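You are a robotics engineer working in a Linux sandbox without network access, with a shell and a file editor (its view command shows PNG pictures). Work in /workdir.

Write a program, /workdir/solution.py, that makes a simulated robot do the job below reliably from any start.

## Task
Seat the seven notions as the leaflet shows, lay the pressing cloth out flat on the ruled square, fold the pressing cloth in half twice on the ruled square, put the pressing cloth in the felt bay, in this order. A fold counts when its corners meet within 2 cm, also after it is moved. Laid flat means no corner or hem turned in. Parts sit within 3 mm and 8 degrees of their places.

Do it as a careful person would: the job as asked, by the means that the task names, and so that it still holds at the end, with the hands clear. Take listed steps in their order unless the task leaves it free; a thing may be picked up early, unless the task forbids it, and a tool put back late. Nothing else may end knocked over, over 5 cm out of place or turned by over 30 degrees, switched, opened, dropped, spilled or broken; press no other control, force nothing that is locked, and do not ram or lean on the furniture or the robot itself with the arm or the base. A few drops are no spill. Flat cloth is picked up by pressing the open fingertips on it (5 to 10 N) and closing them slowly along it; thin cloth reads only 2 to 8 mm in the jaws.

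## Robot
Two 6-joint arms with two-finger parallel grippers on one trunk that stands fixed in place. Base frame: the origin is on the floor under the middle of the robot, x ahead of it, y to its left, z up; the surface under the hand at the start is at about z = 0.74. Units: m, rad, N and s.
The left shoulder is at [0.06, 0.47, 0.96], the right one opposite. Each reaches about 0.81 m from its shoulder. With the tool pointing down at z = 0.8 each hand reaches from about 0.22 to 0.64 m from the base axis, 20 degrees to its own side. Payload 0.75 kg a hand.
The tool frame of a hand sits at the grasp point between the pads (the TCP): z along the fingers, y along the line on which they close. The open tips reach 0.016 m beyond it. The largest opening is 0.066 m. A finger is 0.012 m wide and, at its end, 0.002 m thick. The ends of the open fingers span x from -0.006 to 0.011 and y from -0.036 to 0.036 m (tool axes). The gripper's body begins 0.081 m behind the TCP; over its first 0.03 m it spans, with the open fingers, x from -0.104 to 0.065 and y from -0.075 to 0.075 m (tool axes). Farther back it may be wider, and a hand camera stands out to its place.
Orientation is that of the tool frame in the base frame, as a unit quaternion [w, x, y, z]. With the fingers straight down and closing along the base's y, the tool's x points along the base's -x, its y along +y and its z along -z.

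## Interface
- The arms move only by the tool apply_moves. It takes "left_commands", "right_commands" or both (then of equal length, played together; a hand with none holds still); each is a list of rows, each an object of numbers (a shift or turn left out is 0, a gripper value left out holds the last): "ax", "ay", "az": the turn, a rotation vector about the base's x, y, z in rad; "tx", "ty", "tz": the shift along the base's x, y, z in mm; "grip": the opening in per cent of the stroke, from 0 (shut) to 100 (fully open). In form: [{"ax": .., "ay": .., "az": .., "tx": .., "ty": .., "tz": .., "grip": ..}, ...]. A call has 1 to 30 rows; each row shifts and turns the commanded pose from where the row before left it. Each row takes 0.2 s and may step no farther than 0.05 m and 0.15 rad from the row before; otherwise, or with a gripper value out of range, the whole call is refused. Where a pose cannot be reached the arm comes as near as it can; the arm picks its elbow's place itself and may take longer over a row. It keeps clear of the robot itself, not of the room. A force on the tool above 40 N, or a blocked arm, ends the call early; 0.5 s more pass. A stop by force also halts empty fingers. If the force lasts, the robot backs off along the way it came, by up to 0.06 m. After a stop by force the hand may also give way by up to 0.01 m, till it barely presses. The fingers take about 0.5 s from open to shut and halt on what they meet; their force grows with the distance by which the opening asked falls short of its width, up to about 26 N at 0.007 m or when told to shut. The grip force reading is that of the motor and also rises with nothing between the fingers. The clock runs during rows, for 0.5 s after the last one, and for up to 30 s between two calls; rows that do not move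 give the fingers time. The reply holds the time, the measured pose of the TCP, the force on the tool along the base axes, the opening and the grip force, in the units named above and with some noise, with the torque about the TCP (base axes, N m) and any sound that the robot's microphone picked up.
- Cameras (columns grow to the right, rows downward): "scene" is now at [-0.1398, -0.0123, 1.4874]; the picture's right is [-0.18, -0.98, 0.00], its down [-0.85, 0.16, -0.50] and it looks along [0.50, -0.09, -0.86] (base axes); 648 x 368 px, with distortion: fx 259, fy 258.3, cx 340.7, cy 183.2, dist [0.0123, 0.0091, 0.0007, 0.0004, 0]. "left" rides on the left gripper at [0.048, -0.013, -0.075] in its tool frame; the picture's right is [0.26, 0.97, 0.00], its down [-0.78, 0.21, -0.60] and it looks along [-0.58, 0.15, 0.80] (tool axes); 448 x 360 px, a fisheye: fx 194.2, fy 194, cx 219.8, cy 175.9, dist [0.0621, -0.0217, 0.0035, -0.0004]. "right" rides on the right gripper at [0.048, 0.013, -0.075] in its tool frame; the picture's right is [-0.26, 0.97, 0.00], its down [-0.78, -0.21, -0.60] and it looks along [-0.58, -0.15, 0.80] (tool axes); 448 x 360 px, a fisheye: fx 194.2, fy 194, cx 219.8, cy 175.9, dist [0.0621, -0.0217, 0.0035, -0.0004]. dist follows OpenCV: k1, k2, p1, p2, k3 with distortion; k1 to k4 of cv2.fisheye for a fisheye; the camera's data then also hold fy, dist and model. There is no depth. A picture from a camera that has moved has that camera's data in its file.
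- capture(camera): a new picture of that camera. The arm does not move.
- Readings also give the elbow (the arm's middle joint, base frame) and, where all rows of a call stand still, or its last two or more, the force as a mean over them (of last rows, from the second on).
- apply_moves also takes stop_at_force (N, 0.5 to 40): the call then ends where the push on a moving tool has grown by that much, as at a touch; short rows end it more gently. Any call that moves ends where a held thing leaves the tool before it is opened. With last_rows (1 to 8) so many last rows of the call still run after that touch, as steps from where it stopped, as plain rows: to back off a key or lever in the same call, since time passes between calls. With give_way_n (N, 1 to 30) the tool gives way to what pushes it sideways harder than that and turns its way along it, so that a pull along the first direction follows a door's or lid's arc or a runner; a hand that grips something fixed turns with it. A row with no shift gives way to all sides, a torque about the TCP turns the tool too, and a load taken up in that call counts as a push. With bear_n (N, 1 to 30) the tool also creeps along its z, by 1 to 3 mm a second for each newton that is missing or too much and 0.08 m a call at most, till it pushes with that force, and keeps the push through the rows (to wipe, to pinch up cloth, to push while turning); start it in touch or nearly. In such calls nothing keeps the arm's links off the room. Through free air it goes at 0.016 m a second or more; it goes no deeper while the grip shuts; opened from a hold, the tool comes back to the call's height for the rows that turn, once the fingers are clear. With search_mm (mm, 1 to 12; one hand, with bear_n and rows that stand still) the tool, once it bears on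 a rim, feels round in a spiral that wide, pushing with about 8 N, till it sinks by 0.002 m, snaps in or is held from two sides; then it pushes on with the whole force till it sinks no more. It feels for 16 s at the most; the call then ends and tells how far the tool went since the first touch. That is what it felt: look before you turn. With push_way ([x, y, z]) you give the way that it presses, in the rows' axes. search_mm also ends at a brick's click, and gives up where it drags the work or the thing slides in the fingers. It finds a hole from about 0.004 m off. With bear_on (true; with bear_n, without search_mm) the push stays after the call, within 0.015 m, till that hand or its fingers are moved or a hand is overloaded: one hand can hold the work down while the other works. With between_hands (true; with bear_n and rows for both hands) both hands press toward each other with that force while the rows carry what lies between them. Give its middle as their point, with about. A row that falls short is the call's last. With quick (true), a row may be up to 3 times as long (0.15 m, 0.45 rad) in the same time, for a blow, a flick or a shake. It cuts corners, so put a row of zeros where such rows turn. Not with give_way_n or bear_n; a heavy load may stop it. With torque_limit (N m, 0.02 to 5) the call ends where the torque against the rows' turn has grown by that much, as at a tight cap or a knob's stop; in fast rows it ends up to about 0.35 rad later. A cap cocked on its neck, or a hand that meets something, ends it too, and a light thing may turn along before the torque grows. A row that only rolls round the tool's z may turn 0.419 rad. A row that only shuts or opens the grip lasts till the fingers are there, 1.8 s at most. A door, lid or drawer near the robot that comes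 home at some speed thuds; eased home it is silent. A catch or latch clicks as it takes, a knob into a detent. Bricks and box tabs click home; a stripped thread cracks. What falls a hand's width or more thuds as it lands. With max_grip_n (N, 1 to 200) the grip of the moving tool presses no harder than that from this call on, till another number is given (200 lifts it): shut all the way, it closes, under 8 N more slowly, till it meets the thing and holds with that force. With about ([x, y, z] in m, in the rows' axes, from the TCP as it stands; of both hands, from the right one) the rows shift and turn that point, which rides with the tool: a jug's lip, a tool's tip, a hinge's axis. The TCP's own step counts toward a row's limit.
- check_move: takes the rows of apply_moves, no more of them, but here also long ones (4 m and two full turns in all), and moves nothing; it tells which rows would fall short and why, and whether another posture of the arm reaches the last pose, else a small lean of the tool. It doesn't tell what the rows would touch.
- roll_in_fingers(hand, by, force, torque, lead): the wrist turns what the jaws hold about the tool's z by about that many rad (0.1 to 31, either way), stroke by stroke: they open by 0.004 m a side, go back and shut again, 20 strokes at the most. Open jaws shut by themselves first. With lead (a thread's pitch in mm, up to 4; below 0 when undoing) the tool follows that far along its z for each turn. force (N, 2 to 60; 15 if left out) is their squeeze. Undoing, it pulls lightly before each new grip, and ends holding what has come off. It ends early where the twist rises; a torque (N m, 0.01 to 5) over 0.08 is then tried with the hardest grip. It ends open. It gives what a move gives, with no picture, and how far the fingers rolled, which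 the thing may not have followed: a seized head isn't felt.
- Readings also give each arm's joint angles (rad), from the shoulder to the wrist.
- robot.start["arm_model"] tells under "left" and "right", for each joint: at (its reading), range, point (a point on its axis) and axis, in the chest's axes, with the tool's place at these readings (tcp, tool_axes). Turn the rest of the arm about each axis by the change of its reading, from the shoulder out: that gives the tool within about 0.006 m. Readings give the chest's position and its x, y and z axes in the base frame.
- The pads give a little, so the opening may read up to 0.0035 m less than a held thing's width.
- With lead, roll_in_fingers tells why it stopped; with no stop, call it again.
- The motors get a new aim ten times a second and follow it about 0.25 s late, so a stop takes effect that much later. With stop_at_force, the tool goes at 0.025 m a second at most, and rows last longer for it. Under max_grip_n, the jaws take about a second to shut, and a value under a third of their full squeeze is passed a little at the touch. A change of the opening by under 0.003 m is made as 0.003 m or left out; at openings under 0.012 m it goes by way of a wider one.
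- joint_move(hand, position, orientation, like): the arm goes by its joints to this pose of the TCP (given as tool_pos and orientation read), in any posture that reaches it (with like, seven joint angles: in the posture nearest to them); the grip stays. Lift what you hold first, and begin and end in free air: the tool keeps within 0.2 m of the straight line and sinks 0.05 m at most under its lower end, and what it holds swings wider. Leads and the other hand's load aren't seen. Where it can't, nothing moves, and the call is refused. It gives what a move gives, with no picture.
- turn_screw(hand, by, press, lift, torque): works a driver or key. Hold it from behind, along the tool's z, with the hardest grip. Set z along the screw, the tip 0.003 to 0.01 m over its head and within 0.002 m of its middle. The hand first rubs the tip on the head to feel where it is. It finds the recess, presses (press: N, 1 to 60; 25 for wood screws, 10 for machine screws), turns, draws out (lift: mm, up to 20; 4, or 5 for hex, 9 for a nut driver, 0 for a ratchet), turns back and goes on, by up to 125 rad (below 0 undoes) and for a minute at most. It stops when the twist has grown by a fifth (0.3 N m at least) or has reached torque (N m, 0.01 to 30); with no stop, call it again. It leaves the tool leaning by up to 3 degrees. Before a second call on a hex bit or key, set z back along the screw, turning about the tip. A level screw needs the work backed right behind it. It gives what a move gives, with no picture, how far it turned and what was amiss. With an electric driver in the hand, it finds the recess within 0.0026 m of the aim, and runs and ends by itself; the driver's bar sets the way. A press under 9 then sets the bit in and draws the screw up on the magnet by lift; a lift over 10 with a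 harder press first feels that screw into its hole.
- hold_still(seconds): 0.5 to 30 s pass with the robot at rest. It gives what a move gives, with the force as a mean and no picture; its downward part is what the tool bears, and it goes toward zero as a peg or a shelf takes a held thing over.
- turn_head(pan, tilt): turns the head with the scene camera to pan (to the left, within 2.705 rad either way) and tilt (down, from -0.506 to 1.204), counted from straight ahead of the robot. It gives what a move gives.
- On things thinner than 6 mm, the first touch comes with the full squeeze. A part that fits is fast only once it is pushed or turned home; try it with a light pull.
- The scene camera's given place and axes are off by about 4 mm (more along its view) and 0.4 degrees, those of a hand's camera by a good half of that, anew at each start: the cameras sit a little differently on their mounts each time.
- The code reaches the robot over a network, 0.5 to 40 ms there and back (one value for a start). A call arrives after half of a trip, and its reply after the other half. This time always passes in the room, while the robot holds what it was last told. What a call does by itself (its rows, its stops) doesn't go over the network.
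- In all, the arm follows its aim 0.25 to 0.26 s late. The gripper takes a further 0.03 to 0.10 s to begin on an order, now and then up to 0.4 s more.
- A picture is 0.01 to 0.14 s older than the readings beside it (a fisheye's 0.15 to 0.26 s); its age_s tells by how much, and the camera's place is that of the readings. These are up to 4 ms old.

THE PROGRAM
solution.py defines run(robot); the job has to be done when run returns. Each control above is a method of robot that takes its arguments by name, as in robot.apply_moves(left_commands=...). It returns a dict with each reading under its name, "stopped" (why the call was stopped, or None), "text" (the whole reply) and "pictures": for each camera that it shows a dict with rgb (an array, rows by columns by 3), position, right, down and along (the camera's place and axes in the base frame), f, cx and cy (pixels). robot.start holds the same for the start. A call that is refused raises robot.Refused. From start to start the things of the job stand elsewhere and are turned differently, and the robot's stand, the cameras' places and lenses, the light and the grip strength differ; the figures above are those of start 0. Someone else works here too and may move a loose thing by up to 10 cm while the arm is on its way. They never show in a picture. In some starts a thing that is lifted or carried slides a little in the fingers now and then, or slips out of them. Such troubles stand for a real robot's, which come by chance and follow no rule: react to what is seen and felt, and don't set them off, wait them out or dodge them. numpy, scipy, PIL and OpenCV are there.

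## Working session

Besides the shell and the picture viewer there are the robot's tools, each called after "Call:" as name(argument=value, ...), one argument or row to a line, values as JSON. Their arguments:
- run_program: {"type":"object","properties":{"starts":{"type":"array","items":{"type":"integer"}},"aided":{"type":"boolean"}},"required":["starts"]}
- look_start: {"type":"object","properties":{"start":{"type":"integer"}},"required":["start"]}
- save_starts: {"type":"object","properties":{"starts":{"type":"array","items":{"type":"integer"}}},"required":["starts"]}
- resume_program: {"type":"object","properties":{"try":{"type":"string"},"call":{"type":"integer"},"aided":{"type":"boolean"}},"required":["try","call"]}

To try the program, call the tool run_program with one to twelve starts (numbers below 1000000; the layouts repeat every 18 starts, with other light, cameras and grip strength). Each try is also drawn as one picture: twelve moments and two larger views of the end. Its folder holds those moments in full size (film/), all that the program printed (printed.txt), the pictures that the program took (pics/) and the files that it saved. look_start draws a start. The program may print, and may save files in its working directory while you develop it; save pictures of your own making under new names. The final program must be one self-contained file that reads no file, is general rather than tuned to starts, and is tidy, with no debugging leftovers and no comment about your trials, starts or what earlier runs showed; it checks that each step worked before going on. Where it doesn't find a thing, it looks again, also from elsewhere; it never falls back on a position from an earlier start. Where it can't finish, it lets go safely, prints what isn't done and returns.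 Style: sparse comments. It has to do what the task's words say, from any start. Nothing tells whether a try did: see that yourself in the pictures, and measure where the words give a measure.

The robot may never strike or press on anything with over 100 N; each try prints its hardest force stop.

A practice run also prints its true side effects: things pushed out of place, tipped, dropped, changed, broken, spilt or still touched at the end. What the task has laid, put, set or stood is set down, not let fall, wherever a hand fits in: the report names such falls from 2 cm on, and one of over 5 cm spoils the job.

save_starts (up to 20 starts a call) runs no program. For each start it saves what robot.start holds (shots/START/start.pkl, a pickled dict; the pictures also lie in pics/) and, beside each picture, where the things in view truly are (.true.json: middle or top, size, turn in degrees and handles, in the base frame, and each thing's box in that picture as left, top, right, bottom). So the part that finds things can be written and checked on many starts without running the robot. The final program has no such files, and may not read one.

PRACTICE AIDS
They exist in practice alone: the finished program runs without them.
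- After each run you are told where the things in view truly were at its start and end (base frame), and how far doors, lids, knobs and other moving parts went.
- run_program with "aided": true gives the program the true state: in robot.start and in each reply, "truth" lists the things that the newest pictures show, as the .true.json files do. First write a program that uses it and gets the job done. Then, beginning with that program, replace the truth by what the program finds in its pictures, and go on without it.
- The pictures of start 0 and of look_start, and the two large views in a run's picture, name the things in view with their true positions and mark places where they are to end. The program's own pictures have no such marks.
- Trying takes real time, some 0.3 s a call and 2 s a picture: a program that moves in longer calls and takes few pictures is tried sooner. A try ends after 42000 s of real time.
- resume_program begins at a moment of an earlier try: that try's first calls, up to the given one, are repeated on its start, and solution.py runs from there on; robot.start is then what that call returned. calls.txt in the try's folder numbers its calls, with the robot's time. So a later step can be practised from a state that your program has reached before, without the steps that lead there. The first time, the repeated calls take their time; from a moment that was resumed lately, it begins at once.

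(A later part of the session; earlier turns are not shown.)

View /workdir/view/a.png

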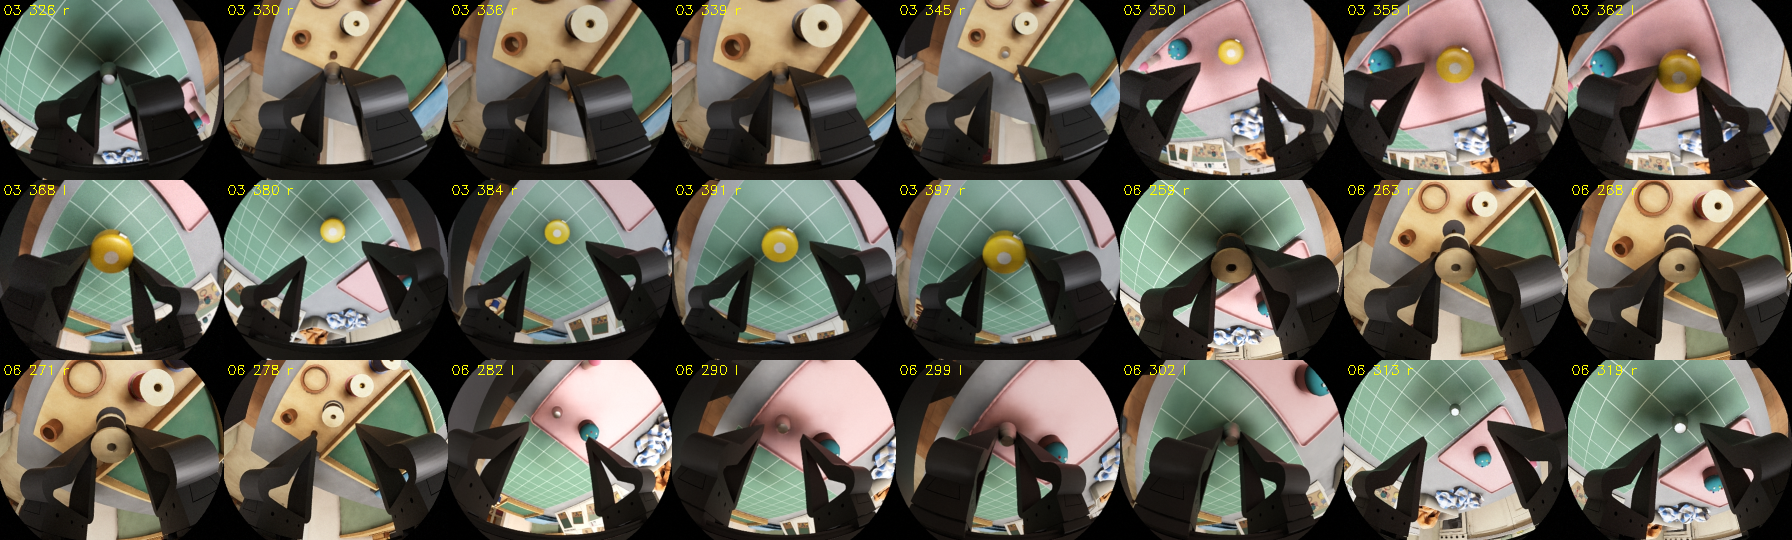

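```bash
cd /workdir && python3 nv2.py 227_start1003:397-425,227_start1006:335-403 8; sed -n 395,412p runs/227_start1003/calls.txt | tr '\n' '|'
```

```text
395 561.2 s apply_moves|396 561.9 s apply_moves|397 562.9 s hold_still|398 562.9 s capture|399 565.5 s apply_moves|400 566.5 s hold_still|401 566.5 s capture|402 569.6 s apply_moves|403 570.6 s hold_still|404 570.6 s capture|405 574.9 s apply_moves|406 575.6 s apply_moves|407 576.7 s hold_still|408 576.7 s capture|409 578.9 s apply_moves|410 579.9 s hold_still|411 579.9 s capture|412 580.7 s apply_moves|
```

View /workdir/view/a.png

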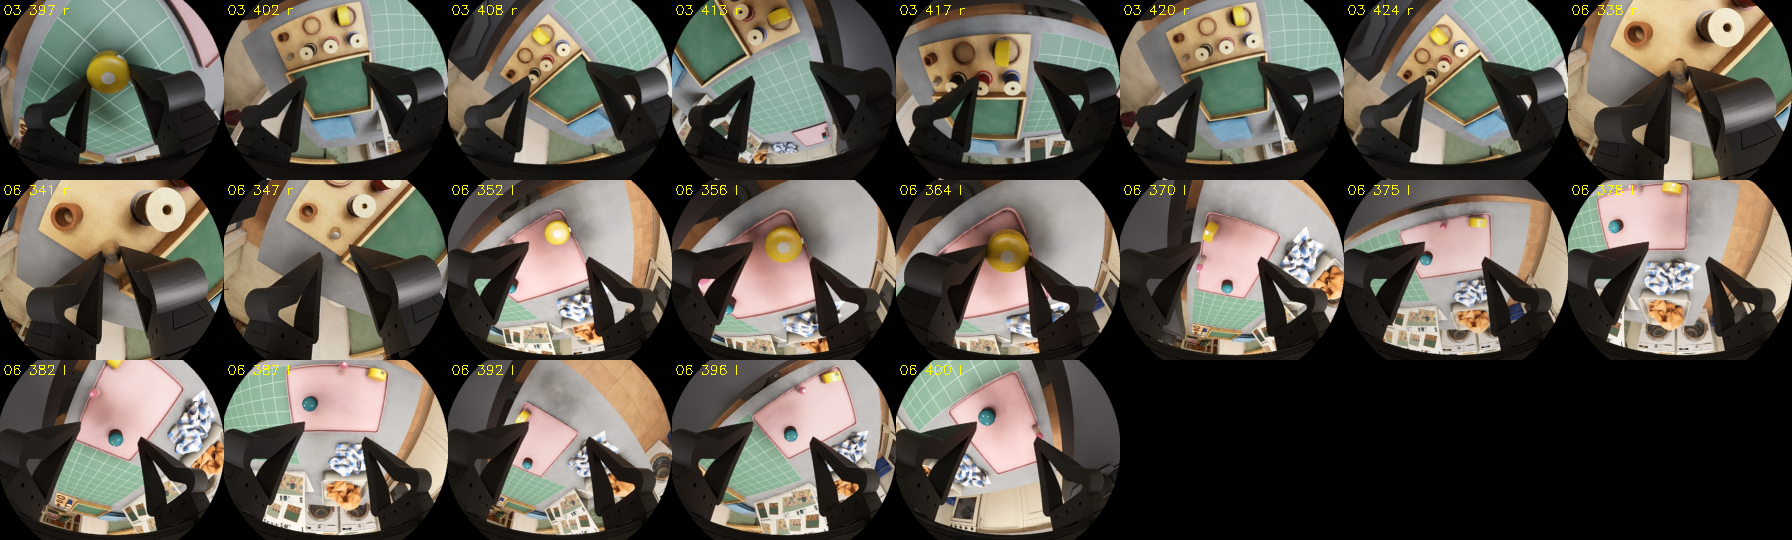

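```bash
cd /workdir && python3 - <<'E'
from sub import sub
sub('F','''def pick_up(rig, arm, notion, choose):
    rig.make_way(arm)''','''def pick_up(rig, arm, notion, choose):
    """Fingers that go deeper than the rim of the notions tray close in above it, so that they never take it along."""
    rig.make_way(arm)''')
sub('F','''    if rig.move({arm: [pose.shifted(UP * (notion.height - notion.tips + 0.006)), pose]}, 0.007, {arm: opening}):
        rig.settle({arm: pose}, 0.0018, 3)
''','''    above_rim = pose.shifted(UP * 0.005 * (notion.tips < RIM))
    if rig.move({arm: [pose.shifted(UP * (notion.height - notion.tips + 0.006)), above_rim]}, 0.007, {arm: opening}):
        rig.settle({arm: above_rim}, 0.0018, 3)
        if notion.tips < RIM:
            rig.grip({arm: 2 * notion.radius + 0.003}, 3)
            rig.go(arm, pose, 0.002, within=0.0022)
''')
sub('F',"OVERHEAD = 0.835\n","OVERHEAD = 0.835\nRIM = 0.008\n")
sub('J',"CORNER_GAP = 0.017\n","CORNER_GAP = 0.017\nTIME_LIMIT = 6600\n")
sub('J',"    for _ in range(12):\n",'    while rig.reply["clock"] < TIME_LIMIT:\n')
E
python3 build.py && python3 -m pyflakes solution.py 2>&1 | head; grep -h "== call" runs/231_start156/log.txt | head -3; python3 - <<'E'
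import ast,builtins,re
src=open('/workdir/solution.py').read(); t=ast.parse(src)
import symtable
def walk(tb,out):
    for s in tb.get_symbols():
        if s.is_global() and s.is_referenced(): out.add(s.get_name())
    for c in tb.get_children(): walk(c,out)
used=set(); top=symtable.symtable(src,'s','exec'); walk(top,used)
defined={s.get_name() for s in top.get_symbols() if s.is_assigned() or s.is_imported()}
print('undefined',used-defined-set(dir(builtins))); print('unused',[d for d in defined if len(re.findall(r'\b'+d+r'\b',src))<2])
meths=[n.name for c in ast.walk(t) if isinstance(c,ast.ClassDef) for n in c.body if isinstance(n,ast.FunctionDef)]
print([m for m in meths if len(re.findall(r'\b'+m+r'\b',src))<2], len(src.split('\n')), max(map(len,src.split('\n'))))
E
cat src/c_mat.py | sed -n 60,152p; ls t_*.py | tr '\n' ' '; cat t_wheel.py | head -40
```

```text
python3.13: No module named pyflakes
== call 27 t 38.5 calibrated
== call 34 t 49.5 seated
== call 149 t 278.1 flat
undefined set()
unused []
['__call__', '__mul__', 'ray'] 2743 150
    fit = Fit(curves, along_ridges(view.ridges), spread, spans, start, least=0.03 if view.fisheye else 0.015)
    fit.view = view.placed(hold.nudged(fit.x) * mount)
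    return fit


def first_fit_on_mat(view, mat, pivot):
    """As fit_on_mat, for an arm that may be several degrees off."""
    view.green, view.ridges = ruled_lines(view.rgb)
    near = blur(np.clip(view.ridges / 0.1, 0, 1), 3)
    cells = (np.array(list(itertools.product(range(-5, 5), range(-5, 5)))) + 0.5) / 8
    centres, inside = mat(np.c_[cells * MAT, np.zeros(len(cells))]), np.abs(cells).max(1) < 0.5
    hold, points = Pose(pivot, np.eye(3)), mat(MAT_LINES[0])
    mount = hold.inverse() * view.pose

    def on_green(moved):
        return sample(view.green, moved.project(centres)) @ np.where(inside, 1, -1)

    def rating(x):
        moved = view.placed(hold.nudged(x) * mount)
        return sample(near, moved.project(points)).sum() + on_green(moved)

    shifts = [np.zeros(3)] + [0.012 * heading(a) for a in np.arange(4) * np.pi / 2]
    starts = [np.r_[shift, np.radians(angles)] for shift in shifts
              for angles in itertools.product(np.arange(-9, 10, 3), repeat=3)]
    fits = [fit_on_mat(view, mat, pivot, [0.015] * 3 + [0.1] * 3, [12, 8, 5, 3, 2], x)
            for x in sorted(starts, key=rating)[-8:]]
    return max(fits, key=lambda fit: fit.good.sum() + 5 * on_green(fit.view) - 4 * (length(fit.x[:3]) / 0.008) ** 2)


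def look_on_mat(rig, arm):
    """A picture whose camera is placed by the mat's ruling, from which the arm learns too."""
    view = rig.look(arm)
    fit = fit_on_mat(view, rig.mat, arm.pose.p, [0.004] * 3 + [0.02] * 3, [10, 6, 3, 2])
    fit.view.sure = fit.good.sum() > 70 and fit.good.sum() > 0.7 * np.isfinite(fit.miss).sum()
    if not fit.view.sure:
        view.sure = False
        return view
    arm.learn(fit.x, fit.info)
    return fit.view


def white_balance(view, mat):
    """Gives the mat its known colour in this view and returns the gains for that."""
    cells = mat(lattice(*np.outer(MAT, np.arange(-3.5, 4) / 8), [0]))
    colours = sample(blur(np.float32(view.raw), 1.0), view.project(cells)) + 1
    colour = np.median(colours[colours[:, 1] > 0.45 * colours[:, 1].max()], 0)
    gains = MAT_COLOUR * colour[1] / colour
    view.balance(gains)
    return gains


def calibrate_scene(rig):
    for pan, tilt in ((-0.1, 0.9), (-0.25, 1.0), (0.1, 1.0), (-0.1, 0.75)):
        rig.take(rig.robot.turn_head(pan=pan, tilt=tilt))
        rig.pause()
        view = rig.scene()
        for red, blue in itertools.product((1, 0.85, 1.18), repeat=2):
            view.balance(np.array([red, 1, blue]))
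            rough = find_mat(view)
            if rough is not None:
                rig.gains["scene"] = white_balance(view, rough)
                rig.mat = find_mat(view)
            if rig.mat is not None:
                fit = fit_on_mat(view, rig.mat, view.pose.p, [0.005, 0.005, 0.008] + [0.007] * 3, [3, 2, 2])
                rig.scene_fix = fit.view.pose * view.pose.inverse()
                return
    raise Failed("the ruled square was not found")


def calibrate_arm(rig, arm):
    x, y = rig.mat.p[:2]
    near = np.clip(y + arm.side * 0.1, -0.3, 0.04) if arm.side < 0 else max(y + 0.12, 0.0)
    stations = [(x - 0.06, near, 0.97, -0.5), (x - 0.08, near - 0.03 * arm.side, 0.9, 0.0), (x, near, 0.9, -0.9)]
    known = 0
    for *p, swing in stations + [(a, b, c + 0.03, d + 0.3) for a, b, c, d in stations]:
        rig.go(arm, arm.over(p, arm.outward(p) - arm.side * swing), width=OPENING, within=0.02)
        if known:
            known += look_on_mat(rig, arm).sure
        else:
            view = rig.look(arm)
            offset = fingers_offset(view)
            if offset is None:
                continue
            view.mount = view.mount.shifted(-offset)
            white_balance(view, rig.mat)
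            fit = first_fit_on_mat(view.placed(arm.pose * view.mount), rig.mat, arm.pose.p)
            if fit.good.sum() > 150 and length(fit.x[:3]) < 0.028:
                arm.mount_error, known = offset, 1
                arm.learn(fit.x, fit.info)
                rig.gains[arm.name] = white_balance(fit.view, rig.mat)
        if known == 3:
            return
    raise Failed(f"the {arm.name} camera could not be matched to the ruled square")
t_all.py t_ang.py t_arc2.py t_arch.py t_area.py t_ben.py t_c1.py t_cand.py t_clear.py t_cloth.py t_depth.py t_det.py t_det2.py t_det3.py t_diag.py t_drag.py t_enc.py t_f1.py t_find.py t_finger.py t_fl.py t_flat.py t_flip.py t_gap.py t_hand.py t_held.py t_held2.py t_hold.py t_hold2.py t_init.py t_ins.py t_land.py t_len.py t_lim.py t_m.py t_mat.py t_mat2.py t_ov.py t_ov2.py t_ov3.py t_pair.py t_pen.py t_pen2.py t_pin.py t_pink.py t_prof.py t_prof2.py t_prof3.py t_q.py t_r.py t_reach.py t_reg.py t_roll.py t_spot.py t_spot2.py t_swing.py t_tab.py t_tab2.py t_tape.py t_thim.py t_thim2.py t_tray.py t_tray2.py t_tray3.py t_turn.py t_wb.py t_wheel.py t_z.py from cv import *
ims=[]; t=source(); t=t[t.index("def wheel_pose"):t.index("OVERHEAD = ")]; exec(t.replace("    if cue[index] < 1 or","    print(middle,cue[index],[f.share for f in fits])\n    if 0 and"))
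for r,cam,a,b in (('227_start1003','right',402,460),('227_start1006','left',370,420)):
    rig=rig_of(r); st=shot(201); arm=getattr(rig,cam); V=[]
    mount=(arm.reading.inverse()*View(st['pictures'][cam]).pose).shifted(-PAD)
    for n,f in pics(r,cam):
        if a<=n<=b:
            v=View(loadpic(f)); v.mount=mount; v.opening=OPENING
            fit=first_fit_on_mat(v,rig.mat,(v.pose*mount.inverse()).p)
            if fit.good.sum()>110 and length(fit.x[:3])<0.028:
                v=fit.view; white_balance(v,rig.mat); v.clear=in_clear(v); V.append(v)
    rig.tray=rig.mat*flat_pose(0.01,-0.335,0,BOARD); tape=the_notions()[4]
    import time; t=time.time(); w=wheel_pose(tape,V,floor_plan(rig)); print(r,len(V),w and (w.p,w.R[:,1]),time.time()-t)
    for v in V[:8]:
        if w is None: break
        im=big(v.rgb,3); dots(im,v.project((w*Pose([0,-0.011,0],turn([-np.pi/2,0,0])))(tape.points)),3); u=np.clip((v.project(w.p)*3).astype(int),95,[1240,980]); ims.append(im[u[1]-95:u[1]+95,u[0]-95:u[0]+95])
show('a',montage(ims,8,1.0))
```

```bash
cd /workdir && cat x.sh; sed -n 1,40p common.py; cat > e89.py <<'E'
_tn=the_notions
def the_notions():
    n=_tn(); return [n[4]]+n[:4]+n[5:]
_pu=pick_up
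def pick_up(rig,arm,n,c):
    r=_pu(rig,arm,n,c); t=SPY.truth['round tape measure']
    BRIEF.append(f"{SPY.n} pick {arm.name} {r} w{1e3*arm.width:.1f} tips {1e3*(tip_of(arm)-n.pose.p)[2]:.1f} true {1e3*(tip_of(arm)[2]-t['foot_top_z'][0]):.1f} tilt {t['tilt']}"); return r
_sn=seat_notion
def seat_notion(rig,n,a):
    r=_sn(rig,n,a); t=SPY.truth['round tape measure']; BRIEF.append(f"{SPY.n} seat {r} clock {rig.reply['clock']} {t['centre']} {t['yaw']} {t['tilt']}")
    rig.park(rig.right); BRIEF.append(str(rig.reply['clock']))
    if r: raise Failed('dev tape seated')
    return r
def body(robot): real_run(robot)
E
./p.sh e89.py '' 'Q={}'; tail -5 solution.py
```

```text
#!/bin/bash
cd /workdir; cat common.py $1 > e.py; python3 build.py e.py $2
BRIEF2=[]
import sys
_scene=Rig.scene; _lom=look_on_mat
def _tag(): 
    f=sys._getframe(2)
    f=f.f_back if f.f_code.co_name=='close_map' else f
    return f.f_code.co_name+'<'+f.f_back.f_code.co_name
def _s(rig):
    v=_scene(rig); keep('scene '+_tag(),v); return v
Rig.scene=_s
def look_on_mat(rig,arm):
    v=_lom(rig,arm); keep(arm.name[0].upper()+' '+_tag(),v,sure=v.sure); return v
def DEV(tag,cams=''):
    keep(tag,_scene(RIG)); t=SPY.truth.get('pressing cloth')
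    for a in RIG.arms:
        if a.name[0] in cams: keep(a.name[0].upper()+' '+tag,RIG.look(a))
    if t: print(SPY.n,tag,(1e3*(np.array(t['own_corners'])-SPY.truth['ruled square']['top'])).round().astype(int).tolist(),t['lies_open'],t['top_z'],[a.width for a in RIG.arms])
def resume(robot):
    rig=Rig(robot); k=min(STATES_AT,key=lambda c:abs(c-robot.start['clock'])); restore(rig,STATES_AT[k]); print('state at',k,robot.start['clock']); BRIEF2.append(f"dt {robot.start['clock']-k:.1f}"); _scene(rig)
    return rig,rig.left,rig.right
def begin(robot):
    rig=Rig(robot); L,R=rig.arms
    rig.park(L,R); calibrate_scene(rig); calibrate_arm(rig,R); rig.park(R); calibrate_arm(rig,L); mark(rig,'calibrated')
    return rig,L,R
real_run=run
def run(robot): devrun(robot,body)
_pinch=pinch; PICS=False
def pinch(rig,poses,*a,**k):
    r=_pinch(rig,poses,*a,**k)
    for arm,pose in poses.items():
        y,l=yaw_and_lean(pose.R)
        print(SPY.n,'pinch',arm.name,(1e3*rig.mat.local(pose([0,0,TIP]))).round(),'yaw',round(np.degrees(y)),'lean',round(np.degrees(length(l))),'drift',(1e3*(arm.pose.p-pose.p)).round(),'w',arm.width,r)
        if PICS: keep(arm.name[0].upper()+' pinched',rig.look(arm))
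    return r
def tip_pose(arm,p,yaw=None,margin=0.0):
    lean=arm.lean_to_reach(p+UP*TIP,REACH-margin)
    R=tool_axes(arm.outward(p) if yaw is None else yaw,lean)
    return Pose(p-R@[0.001,0,TIP]+UP*0.005*np.sin(length(lean)),R)
def put(rig,arm,pose,load,width=0.0):
    rig.move({arm:[arm.pose.shifted(UP*np.clip(0.82-arm.pose.p[2],0,1)),pose.shifted(UP*0.06),pose.shifted(UP*0.025)]},0.03,{arm:width})
    r=_sn(rig,n,a); t=SPY.truth['round tape measure']; BRIEF.append(f"{SPY.n} seat {r} clock {rig.reply['clock']} {t['centre']} {t['yaw']} {t['tilt']}")
    rig.park(rig.right); BRIEF.append(str(rig.reply['clock']))
    if r: raise Failed('dev tape seated')
    return r
def body(robot): real_run(robot)
```

Call:
run_program(
  starts=[15,11,1006,1003,8,12],
  aided=true,
)

```text
start 15: the program ran to its end; ended at 164 s after 115 calls; force stops 0; side effects: none; picture: runs/232_start15/film.png
truly, at the start (base frame, m): blue cotton reel middle [0.278, 0.15, 0.764], turned 31.0 degrees; red cotton reel middle [0.398, 0.274, 0.764], turned 117.0 degrees; black cotton reel middle [0.455, 0.068, 0.76], turned 137.0 degrees; tailors thimble middle [0.401, 0.071, 0.755], turned 141.0 degrees; round tape measure middle [0.256, 0.274, 0.755], turned 7.0 degrees; little pincushion middle [0.371, 0.196, 0.763], turned 99.0 degrees; chalk pen middle [0.309, 0.085, 0.776], turned -94.0 degrees; pressing cloth middle [0.52, 0.241, 0.756], its own corners [[0.473, 0.346, 0.741], [0.46, 0.2, 0.74], [0.578, 0.187, 0.741], [0.589, 0.336, 0.741]], 30% lying open; ruled square top [0.4, -0.18, 0.74], turned -90.0 degrees; felt bay top [0.475, -0.515, 0.748], turned -90.0 degrees; pink notions tray middle [0.325, 0.165, 0.746], turned -90.0 degrees; leaflet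 middle [0.726, -0.188, 0.873], turned -89.0 degrees; wooden fitting tray middle [0.41, -0.515, 0.758], turned -90.0 degrees
truly, at the end (base frame, m): blue cotton reel middle [0.277, 0.151, 0.764], turned 31.0 degrees; red cotton reel middle [0.397, 0.275, 0.764], turned 117.0 degrees; black cotton reel middle [0.455, 0.068, 0.76], turned 137.0 degrees; tailors thimble middle [0.4, 0.072, 0.755], turned 141.0 degrees; round tape measure middle [0.262, -0.436, 0.759], turned -88.0 degrees; little pincushion middle [0.37, 0.197, 0.763], turned 99.0 degrees; chalk pen middle [0.308, 0.086, 0.776], turned -94.0 degrees; pressing cloth middle [0.52, 0.241, 0.756], its own corners [[0.473, 0.346, 0.741], [0.46, 0.2, 0.74], [0.578, 0.187, 0.741], [0.589, 0.336, 0.741]], 30% lying open; ruled square top [0.4, -0.18, 0.74], turned -90.0 degrees; felt bay top [0.475, -0.515, 0.748], turned -90.0 degrees; wooden fitting tray middle [0.41, -0.515, 0.758], turned -90.0 degrees; pink notions tray middle [0.324, 0.166, 0.746], turned -90.0 degrees
63 pick left True w42.8 tips 5.6 true 5.4 tilt 0
97 pick right True w42.4 tips 6.0 true 6.1 tilt 0
114 seat True clock 161.6 [0.262, -0.436, 0.759] -88.0 0
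164.2

start 11: the program ran to its end; ended at 166 s after 118 calls; force stops 0; side effects: none; picture: runs/232_start11/film.png
truly, at the start (base frame, m): blue cotton reel middle [0.467, 0.17, 0.764], turned -87.0 degrees; red cotton reel middle [0.444, 0.344, 0.764], turned 172.0 degrees; black cotton reel middle [0.424, 0.225, 0.764], turned -81.0 degrees; tailors thimble middle [0.491, 0.253, 0.755], turned -68.0 degrees; round tape measure middle [0.346, 0.37, 0.755], turned 33.0 degrees; little pincushion middle [0.398, 0.175, 0.763], turned 92.0 degrees; chalk pen middle [0.521, 0.198, 0.772], turned 148.0 degrees; pressing cloth middle [0.62, 0.341, 0.756], its own corners [[0.573, 0.446, 0.741], [0.56, 0.3, 0.74], [0.678, 0.287, 0.741], [0.689, 0.436, 0.741]], 30% lying open; ruled square top [0.5, -0.08, 0.74], turned -90.0 degrees; felt bay top [0.575, -0.415, 0.748], turned -90.0 degrees; pink notions tray middle [0.412, 0.264, 0.746], turned -87.0 degrees
truly, at the end (base frame, m): blue cotton reel middle [0.467, 0.169, 0.764], turned -87.0 degrees; red cotton reel middle [0.444, 0.344, 0.764], turned 172.0 degrees; black cotton reel middle [0.424, 0.225, 0.764], turned -81.0 degrees; tailors thimble middle [0.491, 0.252, 0.755], turned -68.0 degrees; round tape measure middle [0.362, -0.336, 0.759], turned -89.0 degrees; little pincushion middle [0.398, 0.174, 0.763], turned 92.0 degrees; chalk pen middle [0.521, 0.198, 0.772], turned 148.0 degrees; pressing cloth middle [0.62, 0.341, 0.756], its own corners [[0.573, 0.446, 0.741], [0.56, 0.3, 0.74], [0.678, 0.287, 0.741], [0.689, 0.436, 0.741]], 30% lying open; ruled square top [0.5, -0.08, 0.74], turned -90.0 degrees; felt bay top [0.575, -0.415, 0.748], turned -90.0 degrees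; wooden fitting tray middle [0.51, -0.415, 0.758], turned -90.0 degrees; pink notions tray middle [0.413, 0.263, 0.746], turned -87.0 degrees
58 pick left True w42.5 tips 8.0 true 8.6 tilt 1
99 pick right True w42.5 tips 6.2 true 5.9 tilt 0
117 seat True clock 162.8 [0.362, -0.336, 0.759] -89.0 0
165.8

start 1006: the program ran to its end; ended at 316 s after 229 calls; force stops 0; side effects: none; picture: runs/232_start1006/film.png
truly, at the start (base frame, m): blue cotton reel middle [0.319, 0.243, 0.764], turned -175.0 degrees; red cotton reel middle [0.39, 0.304, 0.764], turned -32.0 degrees; black cotton reel middle [0.325, 0.3, 0.764], turned -154.0 degrees; tailors thimble middle [0.264, 0.108, 0.755], turned -133.0 degrees; round tape measure middle [0.259, 0.304, 0.755], turned 174.0 degrees; little pincushion middle [0.331, 0.128, 0.763], turned 88.0 degrees; chalk pen middle [0.237, 0.204, 0.776], turned -127.0 degrees; pressing cloth middle [0.52, 0.291, 0.756], its own corners [[0.473, 0.396, 0.741], [0.46, 0.25, 0.74], [0.578, 0.237, 0.741], [0.589, 0.386, 0.741]], 30% lying open; ruled square top [0.4, -0.13, 0.74], turned -90.0 degrees; felt bay top [0.475, -0.465, 0.748], turned -90.0 degrees; pink notions tray middle [0.321, 0.198, 0.746], turned -87.0 degrees; leaflet middle [0.738, -0.116, 0.873], turned -82.0 degrees; wooden fitting tray middle [0.41, -0.465, 0.758], turned -90.0 degrees
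truly, at the end (base frame, m): blue cotton reel middle [0.32, 0.241, 0.764], turned -176.0 degrees; red cotton reel middle [0.392, 0.301, 0.764], turned -32.0 degrees; black cotton reel middle [0.326, 0.297, 0.764], turned -154.0 degrees; tailors thimble middle [0.264, 0.106, 0.755], turned -134.0 degrees; round tape measure middle [0.262, -0.386, 0.759], turned -85.0 degrees; little pincushion middle [0.332, 0.125, 0.763], turned 88.0 degrees; chalk pen middle [0.238, 0.202, 0.776], turned -127.0 degrees; pressing cloth middle [0.52, 0.291, 0.756], its own corners [[0.473, 0.396, 0.741], [0.46, 0.25, 0.74], [0.578, 0.237, 0.741], [0.589, 0.386, 0.741]], 30% lying open; ruled square top [0.4, -0.13, 0.74], turned -90.0 degrees; felt bay top [0.475, -0.465, 0.748], turned -90.0 degrees; wooden fitting tray middle [0.41, -0.465, 0.758], turned -90.0 degrees; pink notions tray middle [0.322, 0.196, 0.746], turned -87.0 degrees; folded blue t-shirt middle [0.705, -0.52, 0.771], turned -89.0 degrees
63 pick left True w42.5 tips 8.3 true 8.4 tilt 0
102 pick right True w42.9 tips 5.1 true 5.0 tilt 1
103 seat False clock 148.5 [0.317, 0.019, 0.751] 156.0 0
153.3
161 pick right True w42.5 tips 6.1 true 6.4 tilt 0
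194 pick right True w42.5 tips 8.4 true 8.3 tilt 1
228 seat True clock 310.8 [0.262, -0.386, 0.759] -85.0 0
315.8

start 1003: the program ran to its end; ended at 172 s after 120 calls; force stops 0; side effects: none; picture: runs/232_start1003/film.png
truly, at the start (base frame, m): blue cotton reel middle [0.455, 0.136, 0.76], turned -50.0 degrees; red cotton reel middle [0.359, 0.211, 0.764], turned 135.0 degrees; black cotton reel middle [0.364, 0.159, 0.764], turned -175.0 degrees; tailors thimble middle [0.312, 0.133, 0.755], turned -170.0 degrees; round tape measure middle [0.29, 0.281, 0.755], turned -139.0 degrees; little pincushion middle [0.244, 0.199, 0.763], turned 153.0 degrees; chalk pen middle [0.231, 0.13, 0.776], turned -21.0 degrees; pressing cloth middle [0.52, 0.291, 0.756], its own corners [[0.473, 0.396, 0.741], [0.46, 0.25, 0.74], [0.578, 0.237, 0.741], [0.589, 0.386, 0.741]], 30% lying open; ruled square top [0.4, -0.13, 0.74], turned -90.0 degrees; felt bay top [0.475, -0.465, 0.748], turned -90.0 degrees; pink notions tray middle [0.309, 0.204, 0.746], turned -87.0 degrees; leaflet middle [0.713, -0.093, 0.873], turned -88.0 degrees; patched orange t-shirt middle [0.756, 0.271, 0.778], its own corners (two of the hem, then the upper outer ends) [[0.786, 0.248, 0.745], [0.728, 0.259, 0.745], [0.661, 0.238, 0.745], [0.806, 0.314, 0.745]], the middle of its top edge [0.721, 0.275, 0.804], 17% lying open; mending basket middle [0.745, 0.265, 0.767], turned -90.0 degrees
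truly, at the end (base frame, m): blue cotton reel middle [0.455, 0.136, 0.76], turned -50.0 degrees; red cotton reel middle [0.359, 0.211, 0.764], turned 135.0 degrees; black cotton reel middle [0.364, 0.159, 0.764], turned -175.0 degrees; tailors thimble middle [0.312, 0.133, 0.755], turned -170.0 degrees; round tape measure middle [0.262, -0.385, 0.759], turned -89.0 degrees; little pincushion middle [0.244, 0.199, 0.763], turned 153.0 degrees; chalk pen middle [0.231, 0.13, 0.776], turned -21.0 degrees; pressing cloth middle [0.52, 0.291, 0.756], its own corners [[0.473, 0.396, 0.741], [0.46, 0.25, 0.74], [0.578, 0.237, 0.741], [0.589, 0.386, 0.741]], 30% lying open; ruled square top [0.4, -0.13, 0.74], turned -90.0 degrees; felt bay top [0.475, -0.465, 0.748], turned -90.0 degrees; wooden fitting tray middle [0.41, -0.465, 0.758], turned -90.0 degrees; pink notions tray middle [0.309, 0.204, 0.746], turned -87.0 degrees; folded blue t-shirt middle [0.705, -0.52, 0.771], turned -89.0 degrees
64 pick left True w42.6 tips 7.1 true 7.5 tilt 0
101 pick right True w42.2 tips 8.7 true 8.3 tilt 1
119 seat True clock 167.1 [0.262, -0.385, 0.759] -89.0 0
171.5

start 8: the program ran to its end; ended at 170 s after 119 calls; force stops 0; side effects: none; picture: runs/232_start8/film.png
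truly, at the start (base frame, m): blue cotton reel middle [0.348, 0.258, 0.764], turned 149.0 degrees; red cotton reel middle [0.293, 0.188, 0.764], turned -59.0 degrees; black cotton reel middle [0.379, 0.058, 0.764], turned 38.0 degrees; tailors thimble middle [0.23, 0.088, 0.755], turned 109.0 degrees; round tape measure middle [0.383, 0.192, 0.755], turned -9.0 degrees; little pincushion middle [0.337, 0.126, 0.763], turned 24.0 degrees; chalk pen middle [0.23, 0.179, 0.776], turned 42.0 degrees; pressing cloth middle [0.52, 0.241, 0.756], its own corners [[0.473, 0.346, 0.741], [0.46, 0.2, 0.74], [0.578, 0.187, 0.741], [0.589, 0.336, 0.741]], 30% lying open; ruled square top [0.4, -0.18, 0.74], turned -90.0 degrees; felt bay top [0.475, -0.515, 0.748], turned -90.0 degrees; pink notions tray middle [0.312, 0.165, 0.746], turned -94.0 degrees; leaflet middle [0.74, -0.183, 0.873], turned -93.0 degrees
truly, at the end (base frame, m): blue cotton reel middle [0.348, 0.258, 0.764], turned 149.0 degrees; red cotton reel middle [0.293, 0.188, 0.764], turned -59.0 degrees; black cotton reel middle [0.379, 0.058, 0.764], turned 38.0 degrees; tailors thimble middle [0.23, 0.088, 0.755], turned 109.0 degrees; round tape measure middle [0.262, -0.435, 0.759], turned -88.0 degrees; little pincushion middle [0.337, 0.126, 0.763], turned 24.0 degrees; chalk pen middle [0.23, 0.179, 0.776], turned 42.0 degrees; pressing cloth middle [0.52, 0.241, 0.756], its own corners [[0.473, 0.346, 0.741], [0.46, 0.2, 0.74], [0.578, 0.187, 0.741], [0.589, 0.336, 0.741]], 30% lying open; ruled square top [0.4, -0.18, 0.74], turned -90.0 degrees; felt bay top [0.475, -0.515, 0.748], turned -90.0 degrees; wooden fitting tray middle [0.41, -0.515, 0.758], turned -90.0 degrees; pink notions tray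 middle [0.312, 0.165, 0.746], turned -94.0 degrees
65 pick left True w42.5 tips 6.9 true 7.5 tilt 0
101 pick right True w42.7 tips 6.0 true 6.2 tilt 0
118 seat True clock 167.6 [0.262, -0.435, 0.759] -88.0 0
170.2

start 12: the program ran to its end; ended at 179 s after 126 calls; force stops 0; side effects: none; picture: runs/232_start12/film.png
truly, at the start (base frame, m): blue cotton reel middle [0.375, 0.069, 0.764], turned -90.0 degrees; red cotton reel middle [0.365, 0.268, 0.764], turned -70.0 degrees; black cotton reel middle [0.375, 0.197, 0.764], turned -90.0 degrees; tailors thimble middle [0.325, 0.063, 0.755], turned -112.0 degrees; round tape measure middle [0.258, 0.258, 0.755], turned -13.0 degrees; little pincushion middle [0.294, 0.141, 0.763], turned 36.0 degrees; chalk pen middle [0.43, 0.063, 0.772], turned 117.0 degrees; pressing cloth middle [0.52, 0.241, 0.756], its own corners [[0.473, 0.346, 0.741], [0.46, 0.2, 0.74], [0.578, 0.187, 0.741], [0.589, 0.336, 0.741]], 30% lying open; ruled square top [0.4, -0.18, 0.74], turned -90.0 degrees; felt bay top [0.475, -0.515, 0.748], turned -90.0 degrees; pink notions tray middle [0.325, 0.165, 0.746], turned -90.0 degrees; leaflet middle [0.705, -0.216, 0.873], turned -88.0 degrees; wooden fitting tray middle [0.41, -0.515, 0.758], turned -90.0 degrees
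truly, at the end (base frame, m): blue cotton reel middle [0.375, 0.069, 0.764], turned -90.0 degrees; red cotton reel middle [0.365, 0.268, 0.764], turned -70.0 degrees; black cotton reel middle [0.375, 0.197, 0.764], turned -90.0 degrees; tailors thimble middle [0.325, 0.063, 0.755], turned -112.0 degrees; round tape measure middle [0.262, -0.436, 0.759], turned -92.0 degrees; little pincushion middle [0.294, 0.141, 0.763], turned 36.0 degrees; chalk pen middle [0.43, 0.063, 0.772], turned 117.0 degrees; pressing cloth middle [0.52, 0.241, 0.756], its own corners [[0.473, 0.346, 0.741], [0.46, 0.2, 0.74], [0.578, 0.187, 0.741], [0.589, 0.336, 0.741]], 30% lying open; ruled square top [0.4, -0.18, 0.74], turned -90.0 degrees; felt bay top [0.475, -0.515, 0.748], turned -90.0 degrees; wooden fitting tray middle [0.41, -0.515, 0.758], turned -90.0 degrees; pink notions tray middle [0.325, 0.165, 0.746], turned -90.0 degrees
68 pick left True w42.4 tips 6.9 true 7.3 tilt 0
100 pick right True w42.8 tips 5.9 true 5.7 tilt 0
125 seat True clock 176.2 [0.262, -0.436, 0.759] -92.0 0
178.8
```

```bash
cd /workdir; cat runs/232_start1006/log.txt | cut -c1-250 | head; for f in $(grep -l "held thing left" runs/*/log.txt runs/*/printed.txt); do if grep -q "reel\|thimble" $f; then echo "## $f"; grep -B2 -A2 "held thing left" $f | cut -c1-150 | head -12; fi; done | tail -120
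```

```text
   [call 103 stop] stopped in row 6 (right hand): the held thing left the tool; the commanded pose is now the measured one []
Not done: seating the notions, folding the cloth and stowing it (dev tape seated).
## runs/085_start1/log.txt
   home [-1.2  0.6  3.6] 1.9 0.91 True
289 seat_notion thimble True [-0.1  2.1 -0.5] tilt 0 yaw 141.0
   [call 301 stop] stopped in row 4 (left hand): the held thing left the tool; the commanded pose is now the measured one []
   off [-0.6 -1.  50.4] 0.8 [ 1.4 -0.1 28.1] 0.91
   off [-0.3 -1.6 15.9] 1.2 [ 2.1 -0.4 27.3] 0.8
## runs/085_start12/log.txt
300 seat_notion thimble True [-0.   2.7 -0.5] tilt 0 yaw 145.0
311 spot tape measure True [-3.7 -0.3  0.5] 0
   [call 315 stop] stopped in row 4 (left hand): the held thing left the tool; the commanded pose is now the measured one []
   off [-0.4 -1.8 47.8] 1.0 [-0.  -0.3 28.8] 0.84
358 seat_notion tape measure False [ 0.6  0.4 15. ] tilt 2 yaw -88.0
   [call 390 stop] stopped in row 4 (right hand): the held thing left the tool; the commanded pose is now the measured one []
   off [-0.9 -1.5 44.6] 0.3 [ 3.2 -0.3 29.2] 0.81
   off [-1.5 -0.3 17.2] 0.3 [ 3.6 -0.3 27.6] 0.88
## runs/085_start13/log.txt
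   home [-1.   1.5  2.4] 1.8 0.86 True
354 seat_notion thimble True [-4.7  2.6 -0.5] tilt 0 yaw 82.0
   [call 367 stop] stopped in row 4 (left hand): the held thing left the tool; the commanded pose is now the measured one []
   off [ 2.  -1.1 47.8] 0.9 [-0.6 -0.2 26.5] 0.88
   off [-1.2  1.1 15.6] 0.6 [ 0.3 -0.1 26.1] 0.88
## runs/085_start2/log.txt
   home [-0.4 -0.1  0.5] 1.7 0.84 True
306 seat_notion thimble True [ 1.   0.9 -0.5] tilt 0 yaw 107.0
   [call 319 stop] stopped in row 4 (left hand): the held thing left the tool; the commanded pose is now the measured one []
   off [-1.4 -1.3 47.7] 0.7 [ 1.  -0.  23.9] 0.89
   off [ 1.9  0.5 14.9] 0.7 [ 1.1 -0.5 24.4] 0.94
## runs/085_start9/log.txt
   home [-0.  -0.4  1.8] 1.8 0.84 True
235 seat_notion black reel True [ 0.8 -2.4  0. ] tilt 0 yaw 46.0
   [call 277 stop] stopped in row 4 (right hand): the held thing left the tool; the commanded pose is now the measured one []
   off [-0.4  0.2 51.4] 1.4 [-1.1 -0.2 27.7] 0.83
   off [-0.3  0.8 21.7] 1.0 [-0.7 -0.3 26.9] 0.87
## runs/086_start1/log.txt
   home [-0.9  0.4  0. ] 1.9 0.84 True
310 seat_notion thimble True [ 0.3  2.2 -0.5] tilt 0 yaw 104.0
   [call 322 stop] stopped in row 4 (left hand): the held thing left the tool; the commanded pose is now the measured one []
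   off [-2.1 -2.4 46.4] 0.6 [-0.3 -0.3 25.2] 0.95
   off [-0.8 -0.8 15.5] 1.5 [ 0.6 -0.2 24.3] 0.87
## runs/086_start14/log.txt
364 spot tape measure True [ 2.4 -0.9 -4.1] 0
369 spot tape measure True [ 2.9  1.7 -2.9] 0
   [call 372 stop] stopped in row 4 (left hand): the held thing left the tool; the commanded pose is now the measured one []
401 spot tape measure False [-1.  59.2  0. ] 0
401 seat_notion tape measure False [ 51.5 339.6  -8. ] tilt 0 yaw -5.0
## runs/086_start16/log.txt
   home [-0.9 -0.1  0.1] 1.7 0.82 True
311 seat_notion thimble True [-2.4  0.9 -0.5] tilt 0 yaw 127.0
   [call 323 stop] stopped in row 4 (left hand): the held thing left the tool; the commanded pose is now the measured one []
   off [ 0.8  1.  49.5] 0.7 [-1.2 -0.7 26.8] 0.78
   off [ 0.4 -1.2 17. ] 0.6 [-0.2 -0.3 25.3] 0.91
## runs/086_start17/log.txt
301 spot tape measure True [-2.8 -1.6 -1.2] 0
305 spot tape measure True [-2.2 -2.5 -0.4] 0
   [call 308 stop] stopped in row 4 (left hand): the held thing left the tool; the commanded pose is now the measured one []
   off [-2.3 -1.9 47. ] 0.5 [ 0.2 -0.6 24.7] 0.85
   off [ 0.9 -1.3 16.3] 0.6 [ 1.2 -0.1 23.2] 0.91
## runs/086_start2/log.txt
   home [-0.5 -0.1  0.1] 1.2 0.91 True
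294 seat_notion thimble True [ 0.8  0.8 -0.5] tilt 0 yaw 97.0
   [call 305 stop] stopped in row 4 (left hand): the held thing left the tool; the commanded pose is now the measured one []
   off [-1.1 -1.5 47.5] 0.4 [ 0.5  0.3 25.3] 0.95
   off [-0.1  0.1 14.3] 0.3 [ 0.6 -0.2 25. ] 0.95
## runs/087_start18/log.txt
   home [-0.2 -0.4  0.1] 1.6 0.8 True
303 seat_notion thimble True [ 0.2 -0.2 -0.5] tilt 0 yaw 53.0
   [call 344 stop] stopped in row 4 (right hand): the held thing left the tool; the commanded pose is now the measured one []
   off [-0.3 -1.5 54.5] 0.3 [ 1.1 -0.2 29. ] 0.82
   off [-0.2 -0.6 16.8] 0.8 [ 2.  -0.3 28.4] 0.88
## runs/087_start20/log.txt
   home [-0.2  0.3  0.1] 1.2 0.84 True
312 seat_notion thimble True [ 0.4  1.4 -0.5] tilt 0 yaw 87.0
   [call 357 stop] stopped in row 4 (right hand): the held thing left the tool; the commanded pose is now the measured one []
   off [-1.  -2.1 56. ] 0.9 [ 1.9  0.1 26.9] 0.93
   off [ 1.  -0.6 15.1] 0.0 [ 1.8 -0.2 26.9] 0.89
## runs/087_start21/log.txt
   home [-0.5 -0.1  0.1] 1.5 0.84 True
320 seat_notion thimble True [-0.4  0.9 -0.5] tilt 0 yaw 168.0
   [call 334 stop] stopped in row 4 (left hand): the held thing left the tool; the commanded pose is now the measured one []
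   off [-0.7 -1.6 56.6] 0.4 [-0.1  0.  25.5] 0.9
   off [ 1.5  0.3 14.8] 0.3 [-0.1  0.2 24.7] 0.9
## runs/084_start7/printed.txt
   home [-0.9  0.7  2.7] 0.8 True
527 seat_notion thimble True [-0.1 -0.7 -0.5] tilt 0 yaw 100.0
   [call 537 stop] stopped in row 4 (left hand): the held thing left the tool; the commanded pose is now the measured one []
   off [-0.1  1.4 49.8] 0.8 [ 0.4 -0.5 27.2] 0.94
   off [-1.2  0.2 15.1] 1.5 [ 1.2 -0.2 26.3] 0.89
```

```bash
cd /workdir && grep -l "seat_notion" runs/*/log.txt runs/*/printed.txt | sed 's|/[a-z.]*$||' | sort -u | sed 's|runs/||; s/_start.*//' | uniq -c | tr '\n' ' '; echo; grep -H -B3 "\(seat_notion\|hand_over\|carry\).* False" runs/08[5-9]*/log.txt runs/09*/log.txt runs/1*/log.txt | grep "stop\]\|False" | cut -c6-140 | sed 's/.log.txt//; s/; the commanded.*//' | head -70
```

```text
      1 081       6 084      12 085       8 086      10 087 
085_start1:415 seat_notion pincushion False [ 0.6 -0.2 14. ] tilt 2 yaw 153.0
085_start1:454 seat_notion pincushion False [-1.2 -0.1 14. ] tilt 1 yaw 153.0
085_start1:497 seat_notion pincushion False [ 1.7  0.4 13. ] tilt 0 yaw 152.0
085_start1:538 seat_notion pincushion False [-1.1  0.2 14. ] tilt 2 yaw 153.0
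085_start1:585 seat_notion pincushion False [-1.1  0.6 15. ] tilt 1 yaw 153.0
085_start1:625 seat_notion pincushion False [ 1.   0.9 14. ] tilt 2 yaw 153.0
085_start1:667 seat_notion pincushion False [ 1.  -0.2 14. ] tilt 0 yaw 154.0
085_start1:705 seat_notion pincushion False [ 0.8 -0.1 14. ] tilt 2 yaw 153.0
085_start1:740 seat_notion pincushion False [-1.1  0.7 13. ] tilt 1 yaw 153.0
085_start10:446 seat_notion pincushion False [-3.7  1.7  4. ] tilt 0 yaw 132.0
085_start10:488 seat_notion pincushion False [-4.4  2.8 16. ] tilt 1 yaw 133.0
085_start12-   [call 315 stop] stopped in row 4 (left hand): the held thing left the tool
085_start12:358 seat_notion tape measure False [ 0.6  0.4 15. ] tilt 2 yaw -88.0
085_start13:242 seat_notion black reel False [-4.5  0.8 54. ] tilt 1 yaw 151.0
085_start13:492 seat_notion pincushion False [-3.1  1.1  0. ] tilt 0 yaw 25.0
085_start13:532 seat_notion pincushion False [-1.7  2.3  0. ] tilt 0 yaw 25.0
085_start13:566 seat_notion pincushion False [-2.6  2.4 13. ] tilt 0 yaw 25.0
085_start13:607 seat_notion pincushion False [-2.8  0.2 14. ] tilt 2 yaw 25.0
085_start13:649 seat_notion pincushion False [-0.8  0.2 13. ] tilt 0 yaw 26.0
085_start13:693 seat_notion pincushion False [-3.   3.3  1. ] tilt 0 yaw 26.0
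085_start13:731 seat_notion pincushion False [ 0.7  2.  13. ] tilt 1 yaw 26.0
085_start13:771 seat_notion pincushion False [-1.3  1.6 12. ] tilt 0 yaw 26.0
085_start13:811 seat_notion pincushion False [-1.3  0.9 13. ] tilt 2 yaw 26.0
085_start2:453 seat_notion pincushion False [ 0.2 -0.4  0. ] tilt 0 yaw -50.0
085_start2:497 seat_notion pincushion False [ 0.  -0.1  0. ] tilt 0 yaw -50.0
085_start2:538 seat_notion pincushion False [ 0.3 -0.3  0. ] tilt 0 yaw -50.0
085_start2:588 seat_notion pincushion False [-0.7  0.5  0. ] tilt 0 yaw -50.0
085_start2-608 spot pincushion False [ 0.3 -0.3 -0.2] 0
085_start2:608 seat_notion pincushion False [-0.1  0.9  0. ] tilt 0 yaw -50.0
085_start2:648 seat_notion pincushion False [ 0.7 -0.7  0. ] tilt 0 yaw -51.0
085_start2:691 seat_notion pincushion False [ 0.9 -1.1  0. ] tilt 0 yaw -51.0
085_start2:733 seat_notion pincushion False [ 1.2 -0.2  0. ] tilt 0 yaw -51.0
085_start2:776 seat_notion pincushion False [ 0.5 -0.7  0. ] tilt 0 yaw -51.0
085_start3:457 seat_notion pincushion False [-1.2  0.4 16. ] tilt 2 yaw 29.0
085_start3-522 spot chalk pen False [ 1.3  0.5 -0.8] 0
085_start3:522 hand_over chalk pen False [ -9.4 657.1  -4. ] tilt 0 yaw -48.0
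085_start3-   [call 545 stop] stopped in row 23 (right hand): the force on the tool passed its limit at 40 N (the readings are 
085_start3-547 spot chalk pen False [ 1.4  1.4 -1.1] 0
085_start3:547 seat_notion chalk pen False [ -9.4 657.1  -4. ] tilt 0 yaw -48.0
085_start3-585 spot chalk pen False [ 2.1  1.3 -0.5] 0
085_start3:585 seat_notion chalk pen False [-10.1 657.6  -4. ] tilt 0 yaw -48.0
085_start3-   [call 619 stop] stopped in row 23 (right hand): the force on the tool passed its limit at 40 N (the readings are 
085_start3-621 spot chalk pen False [ 1.8  1.3 -0.1] 0
085_start3:621 seat_notion chalk pen False [ -9.7 657.6  -4. ] tilt 0 yaw -48.0
085_start3-   [call 647 stop] stopped in row 23 (right hand): the force on the tool passed its limit at 40 N (the readings are 
085_start3-649 spot chalk pen False [ 1.3  1.7 -1.2] 0
085_start3:649 seat_notion chalk pen False [ -9.8 657.6  -4. ] tilt 0 yaw -48.0
085_start4-51 spot blue reel False [97.6 17.4 -2.8] 0
085_start4:51 hand_over blue reel False [-32.7 518.2  -4. ] tilt 0 yaw 78.0
085_start4:259 seat_notion black reel False [-1.4 -0.3 57. ] tilt 1 yaw 104.0
085_start4:297 seat_notion black reel False [ 0.1 -0.2 58. ] tilt 0 yaw 104.0
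085_start4:544 seat_notion pincushion False [-0.5  0.7  2. ] tilt 0 yaw -42.0
085_start4:589 seat_notion pincushion False [-0.8  0.2 14. ] tilt 1 yaw -44.0
085_start4:634 seat_notion pincushion False [ 1.4  0.3 14. ] tilt 0 yaw -44.0
085_start4:675 seat_notion pincushion False [ 0.6  0.7 15. ] tilt 0 yaw -45.0
085_start4:721 seat_notion pincushion False [0.2 0.  2. ] tilt 0 yaw -45.0
085_start4:763 seat_notion pincushion False [ 1.9 -0.5 15. ] tilt 2 yaw -45.0
085_start4:802 seat_notion pincushion False [-1.3 -0.2 48. ] tilt 4 yaw -45.0
085_start4:843 seat_notion pincushion False [-0.1 -0.2  2. ] tilt 0 yaw -45.0
085_start4:882 seat_notion pincushion False [ 0.8 -0.4 14. ] tilt 2 yaw -45.0
085_start5:225 seat_notion black reel False [ 0.6 -0.7 58. ] tilt 1 yaw -97.0
085_start5:273 seat_notion black reel False [-2.7 -1.6 55. ] tilt 1 yaw -99.0
085_start5:320 seat_notion black reel False [ 0.2 -2.3 56. ] tilt 0 yaw -101.0
085_start5:371 seat_notion black reel False [-2.8 -0.5 55. ] tilt 0 yaw -100.0
085_start5:479 seat_notion thimble False [-0.5 -1.9 52.5] tilt 0 yaw 68.0
085_start5-506 spot thimble False [-14.4  -7.3   2.5] 94
085_start5:506 seat_notion thimble False [  1.5 527.1 -10.5] tilt 94 yaw 141.0
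085_start6-129 spot red reel False [ 2.8 39.2 -2.1] 0
085_start6:129 hand_over red reel False [ 21.2 715.8  -4. ] tilt 0 yaw 48.0
085_start6-   home [-3.7  0.5 -1. ] 0.3 0.9 False
```

```bash
cd /workdir && python3 - <<'E'
from cv import *
import json
for d in sorted(glob.glob('runs/227_*'))+sorted(glob.glob('runs/08[67]_*')):
    r=os.path.basename(d); sc=[n for n,f in pics(r,'scene') if n>100]; end=sc[0] if sc else 9999
    hi=[]
    for n,f in pics(r):
        if 60<n<end and 'scene' not in f:
            j=json.load(open(f[:-4]+'.json'))
            if j['position'][2]>0.965: hi.append(n)
    print(r,end,hi[:14])
E
grep -H "stop\]" runs/08[4-7]*/log.txt runs/08[4-7]*/printed.txt | grep "left the tool" | grep -v "row 4 " | cut -c1-120
```

```text
227_start1000 550 []
227_start1001 536 []
227_start1002 548 [99, 103, 107]
227_start1003 9999 [62, 402, 408, 413, 420, 424, 429, 433, 436, 439, 443, 446, 449, 457]
227_start1004 548 []
227_start1005 662 [406, 411, 414, 417, 421, 425, 430, 433, 436, 442]
227_start1006 9999 [370, 375, 378, 382, 387, 392, 396, 400, 405, 408, 411, 415, 421, 425]
227_start1007 536 [61]
227_start1008 543 [64]
227_start1009 571 [71, 76, 80, 85, 89]
227_start1010 548 [280, 284, 288, 293]
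227_start1011 558 []
086_start1 9999 []
086_start14 9999 []
086_start15 9999 []
086_start16 9999 []
086_start17 9999 []
086_start2 9999 []
086_start4 9999 []
086_start6 9999 []
087_start14 9999 []
087_start18 9999 []
087_start19 9999 []
087_start20 9999 []
087_start21 9999 []
087_start22 9999 []
087_start23 9999 []
087_start25 9999 []
087_start29 9999 []
087_start6 9999 []
```

```bash
cd /workdir && python3 nv2.py 227_start1005:385-455,227_start1010:268-300,227_start1002:88-112 10
```

```text
(no output)
```

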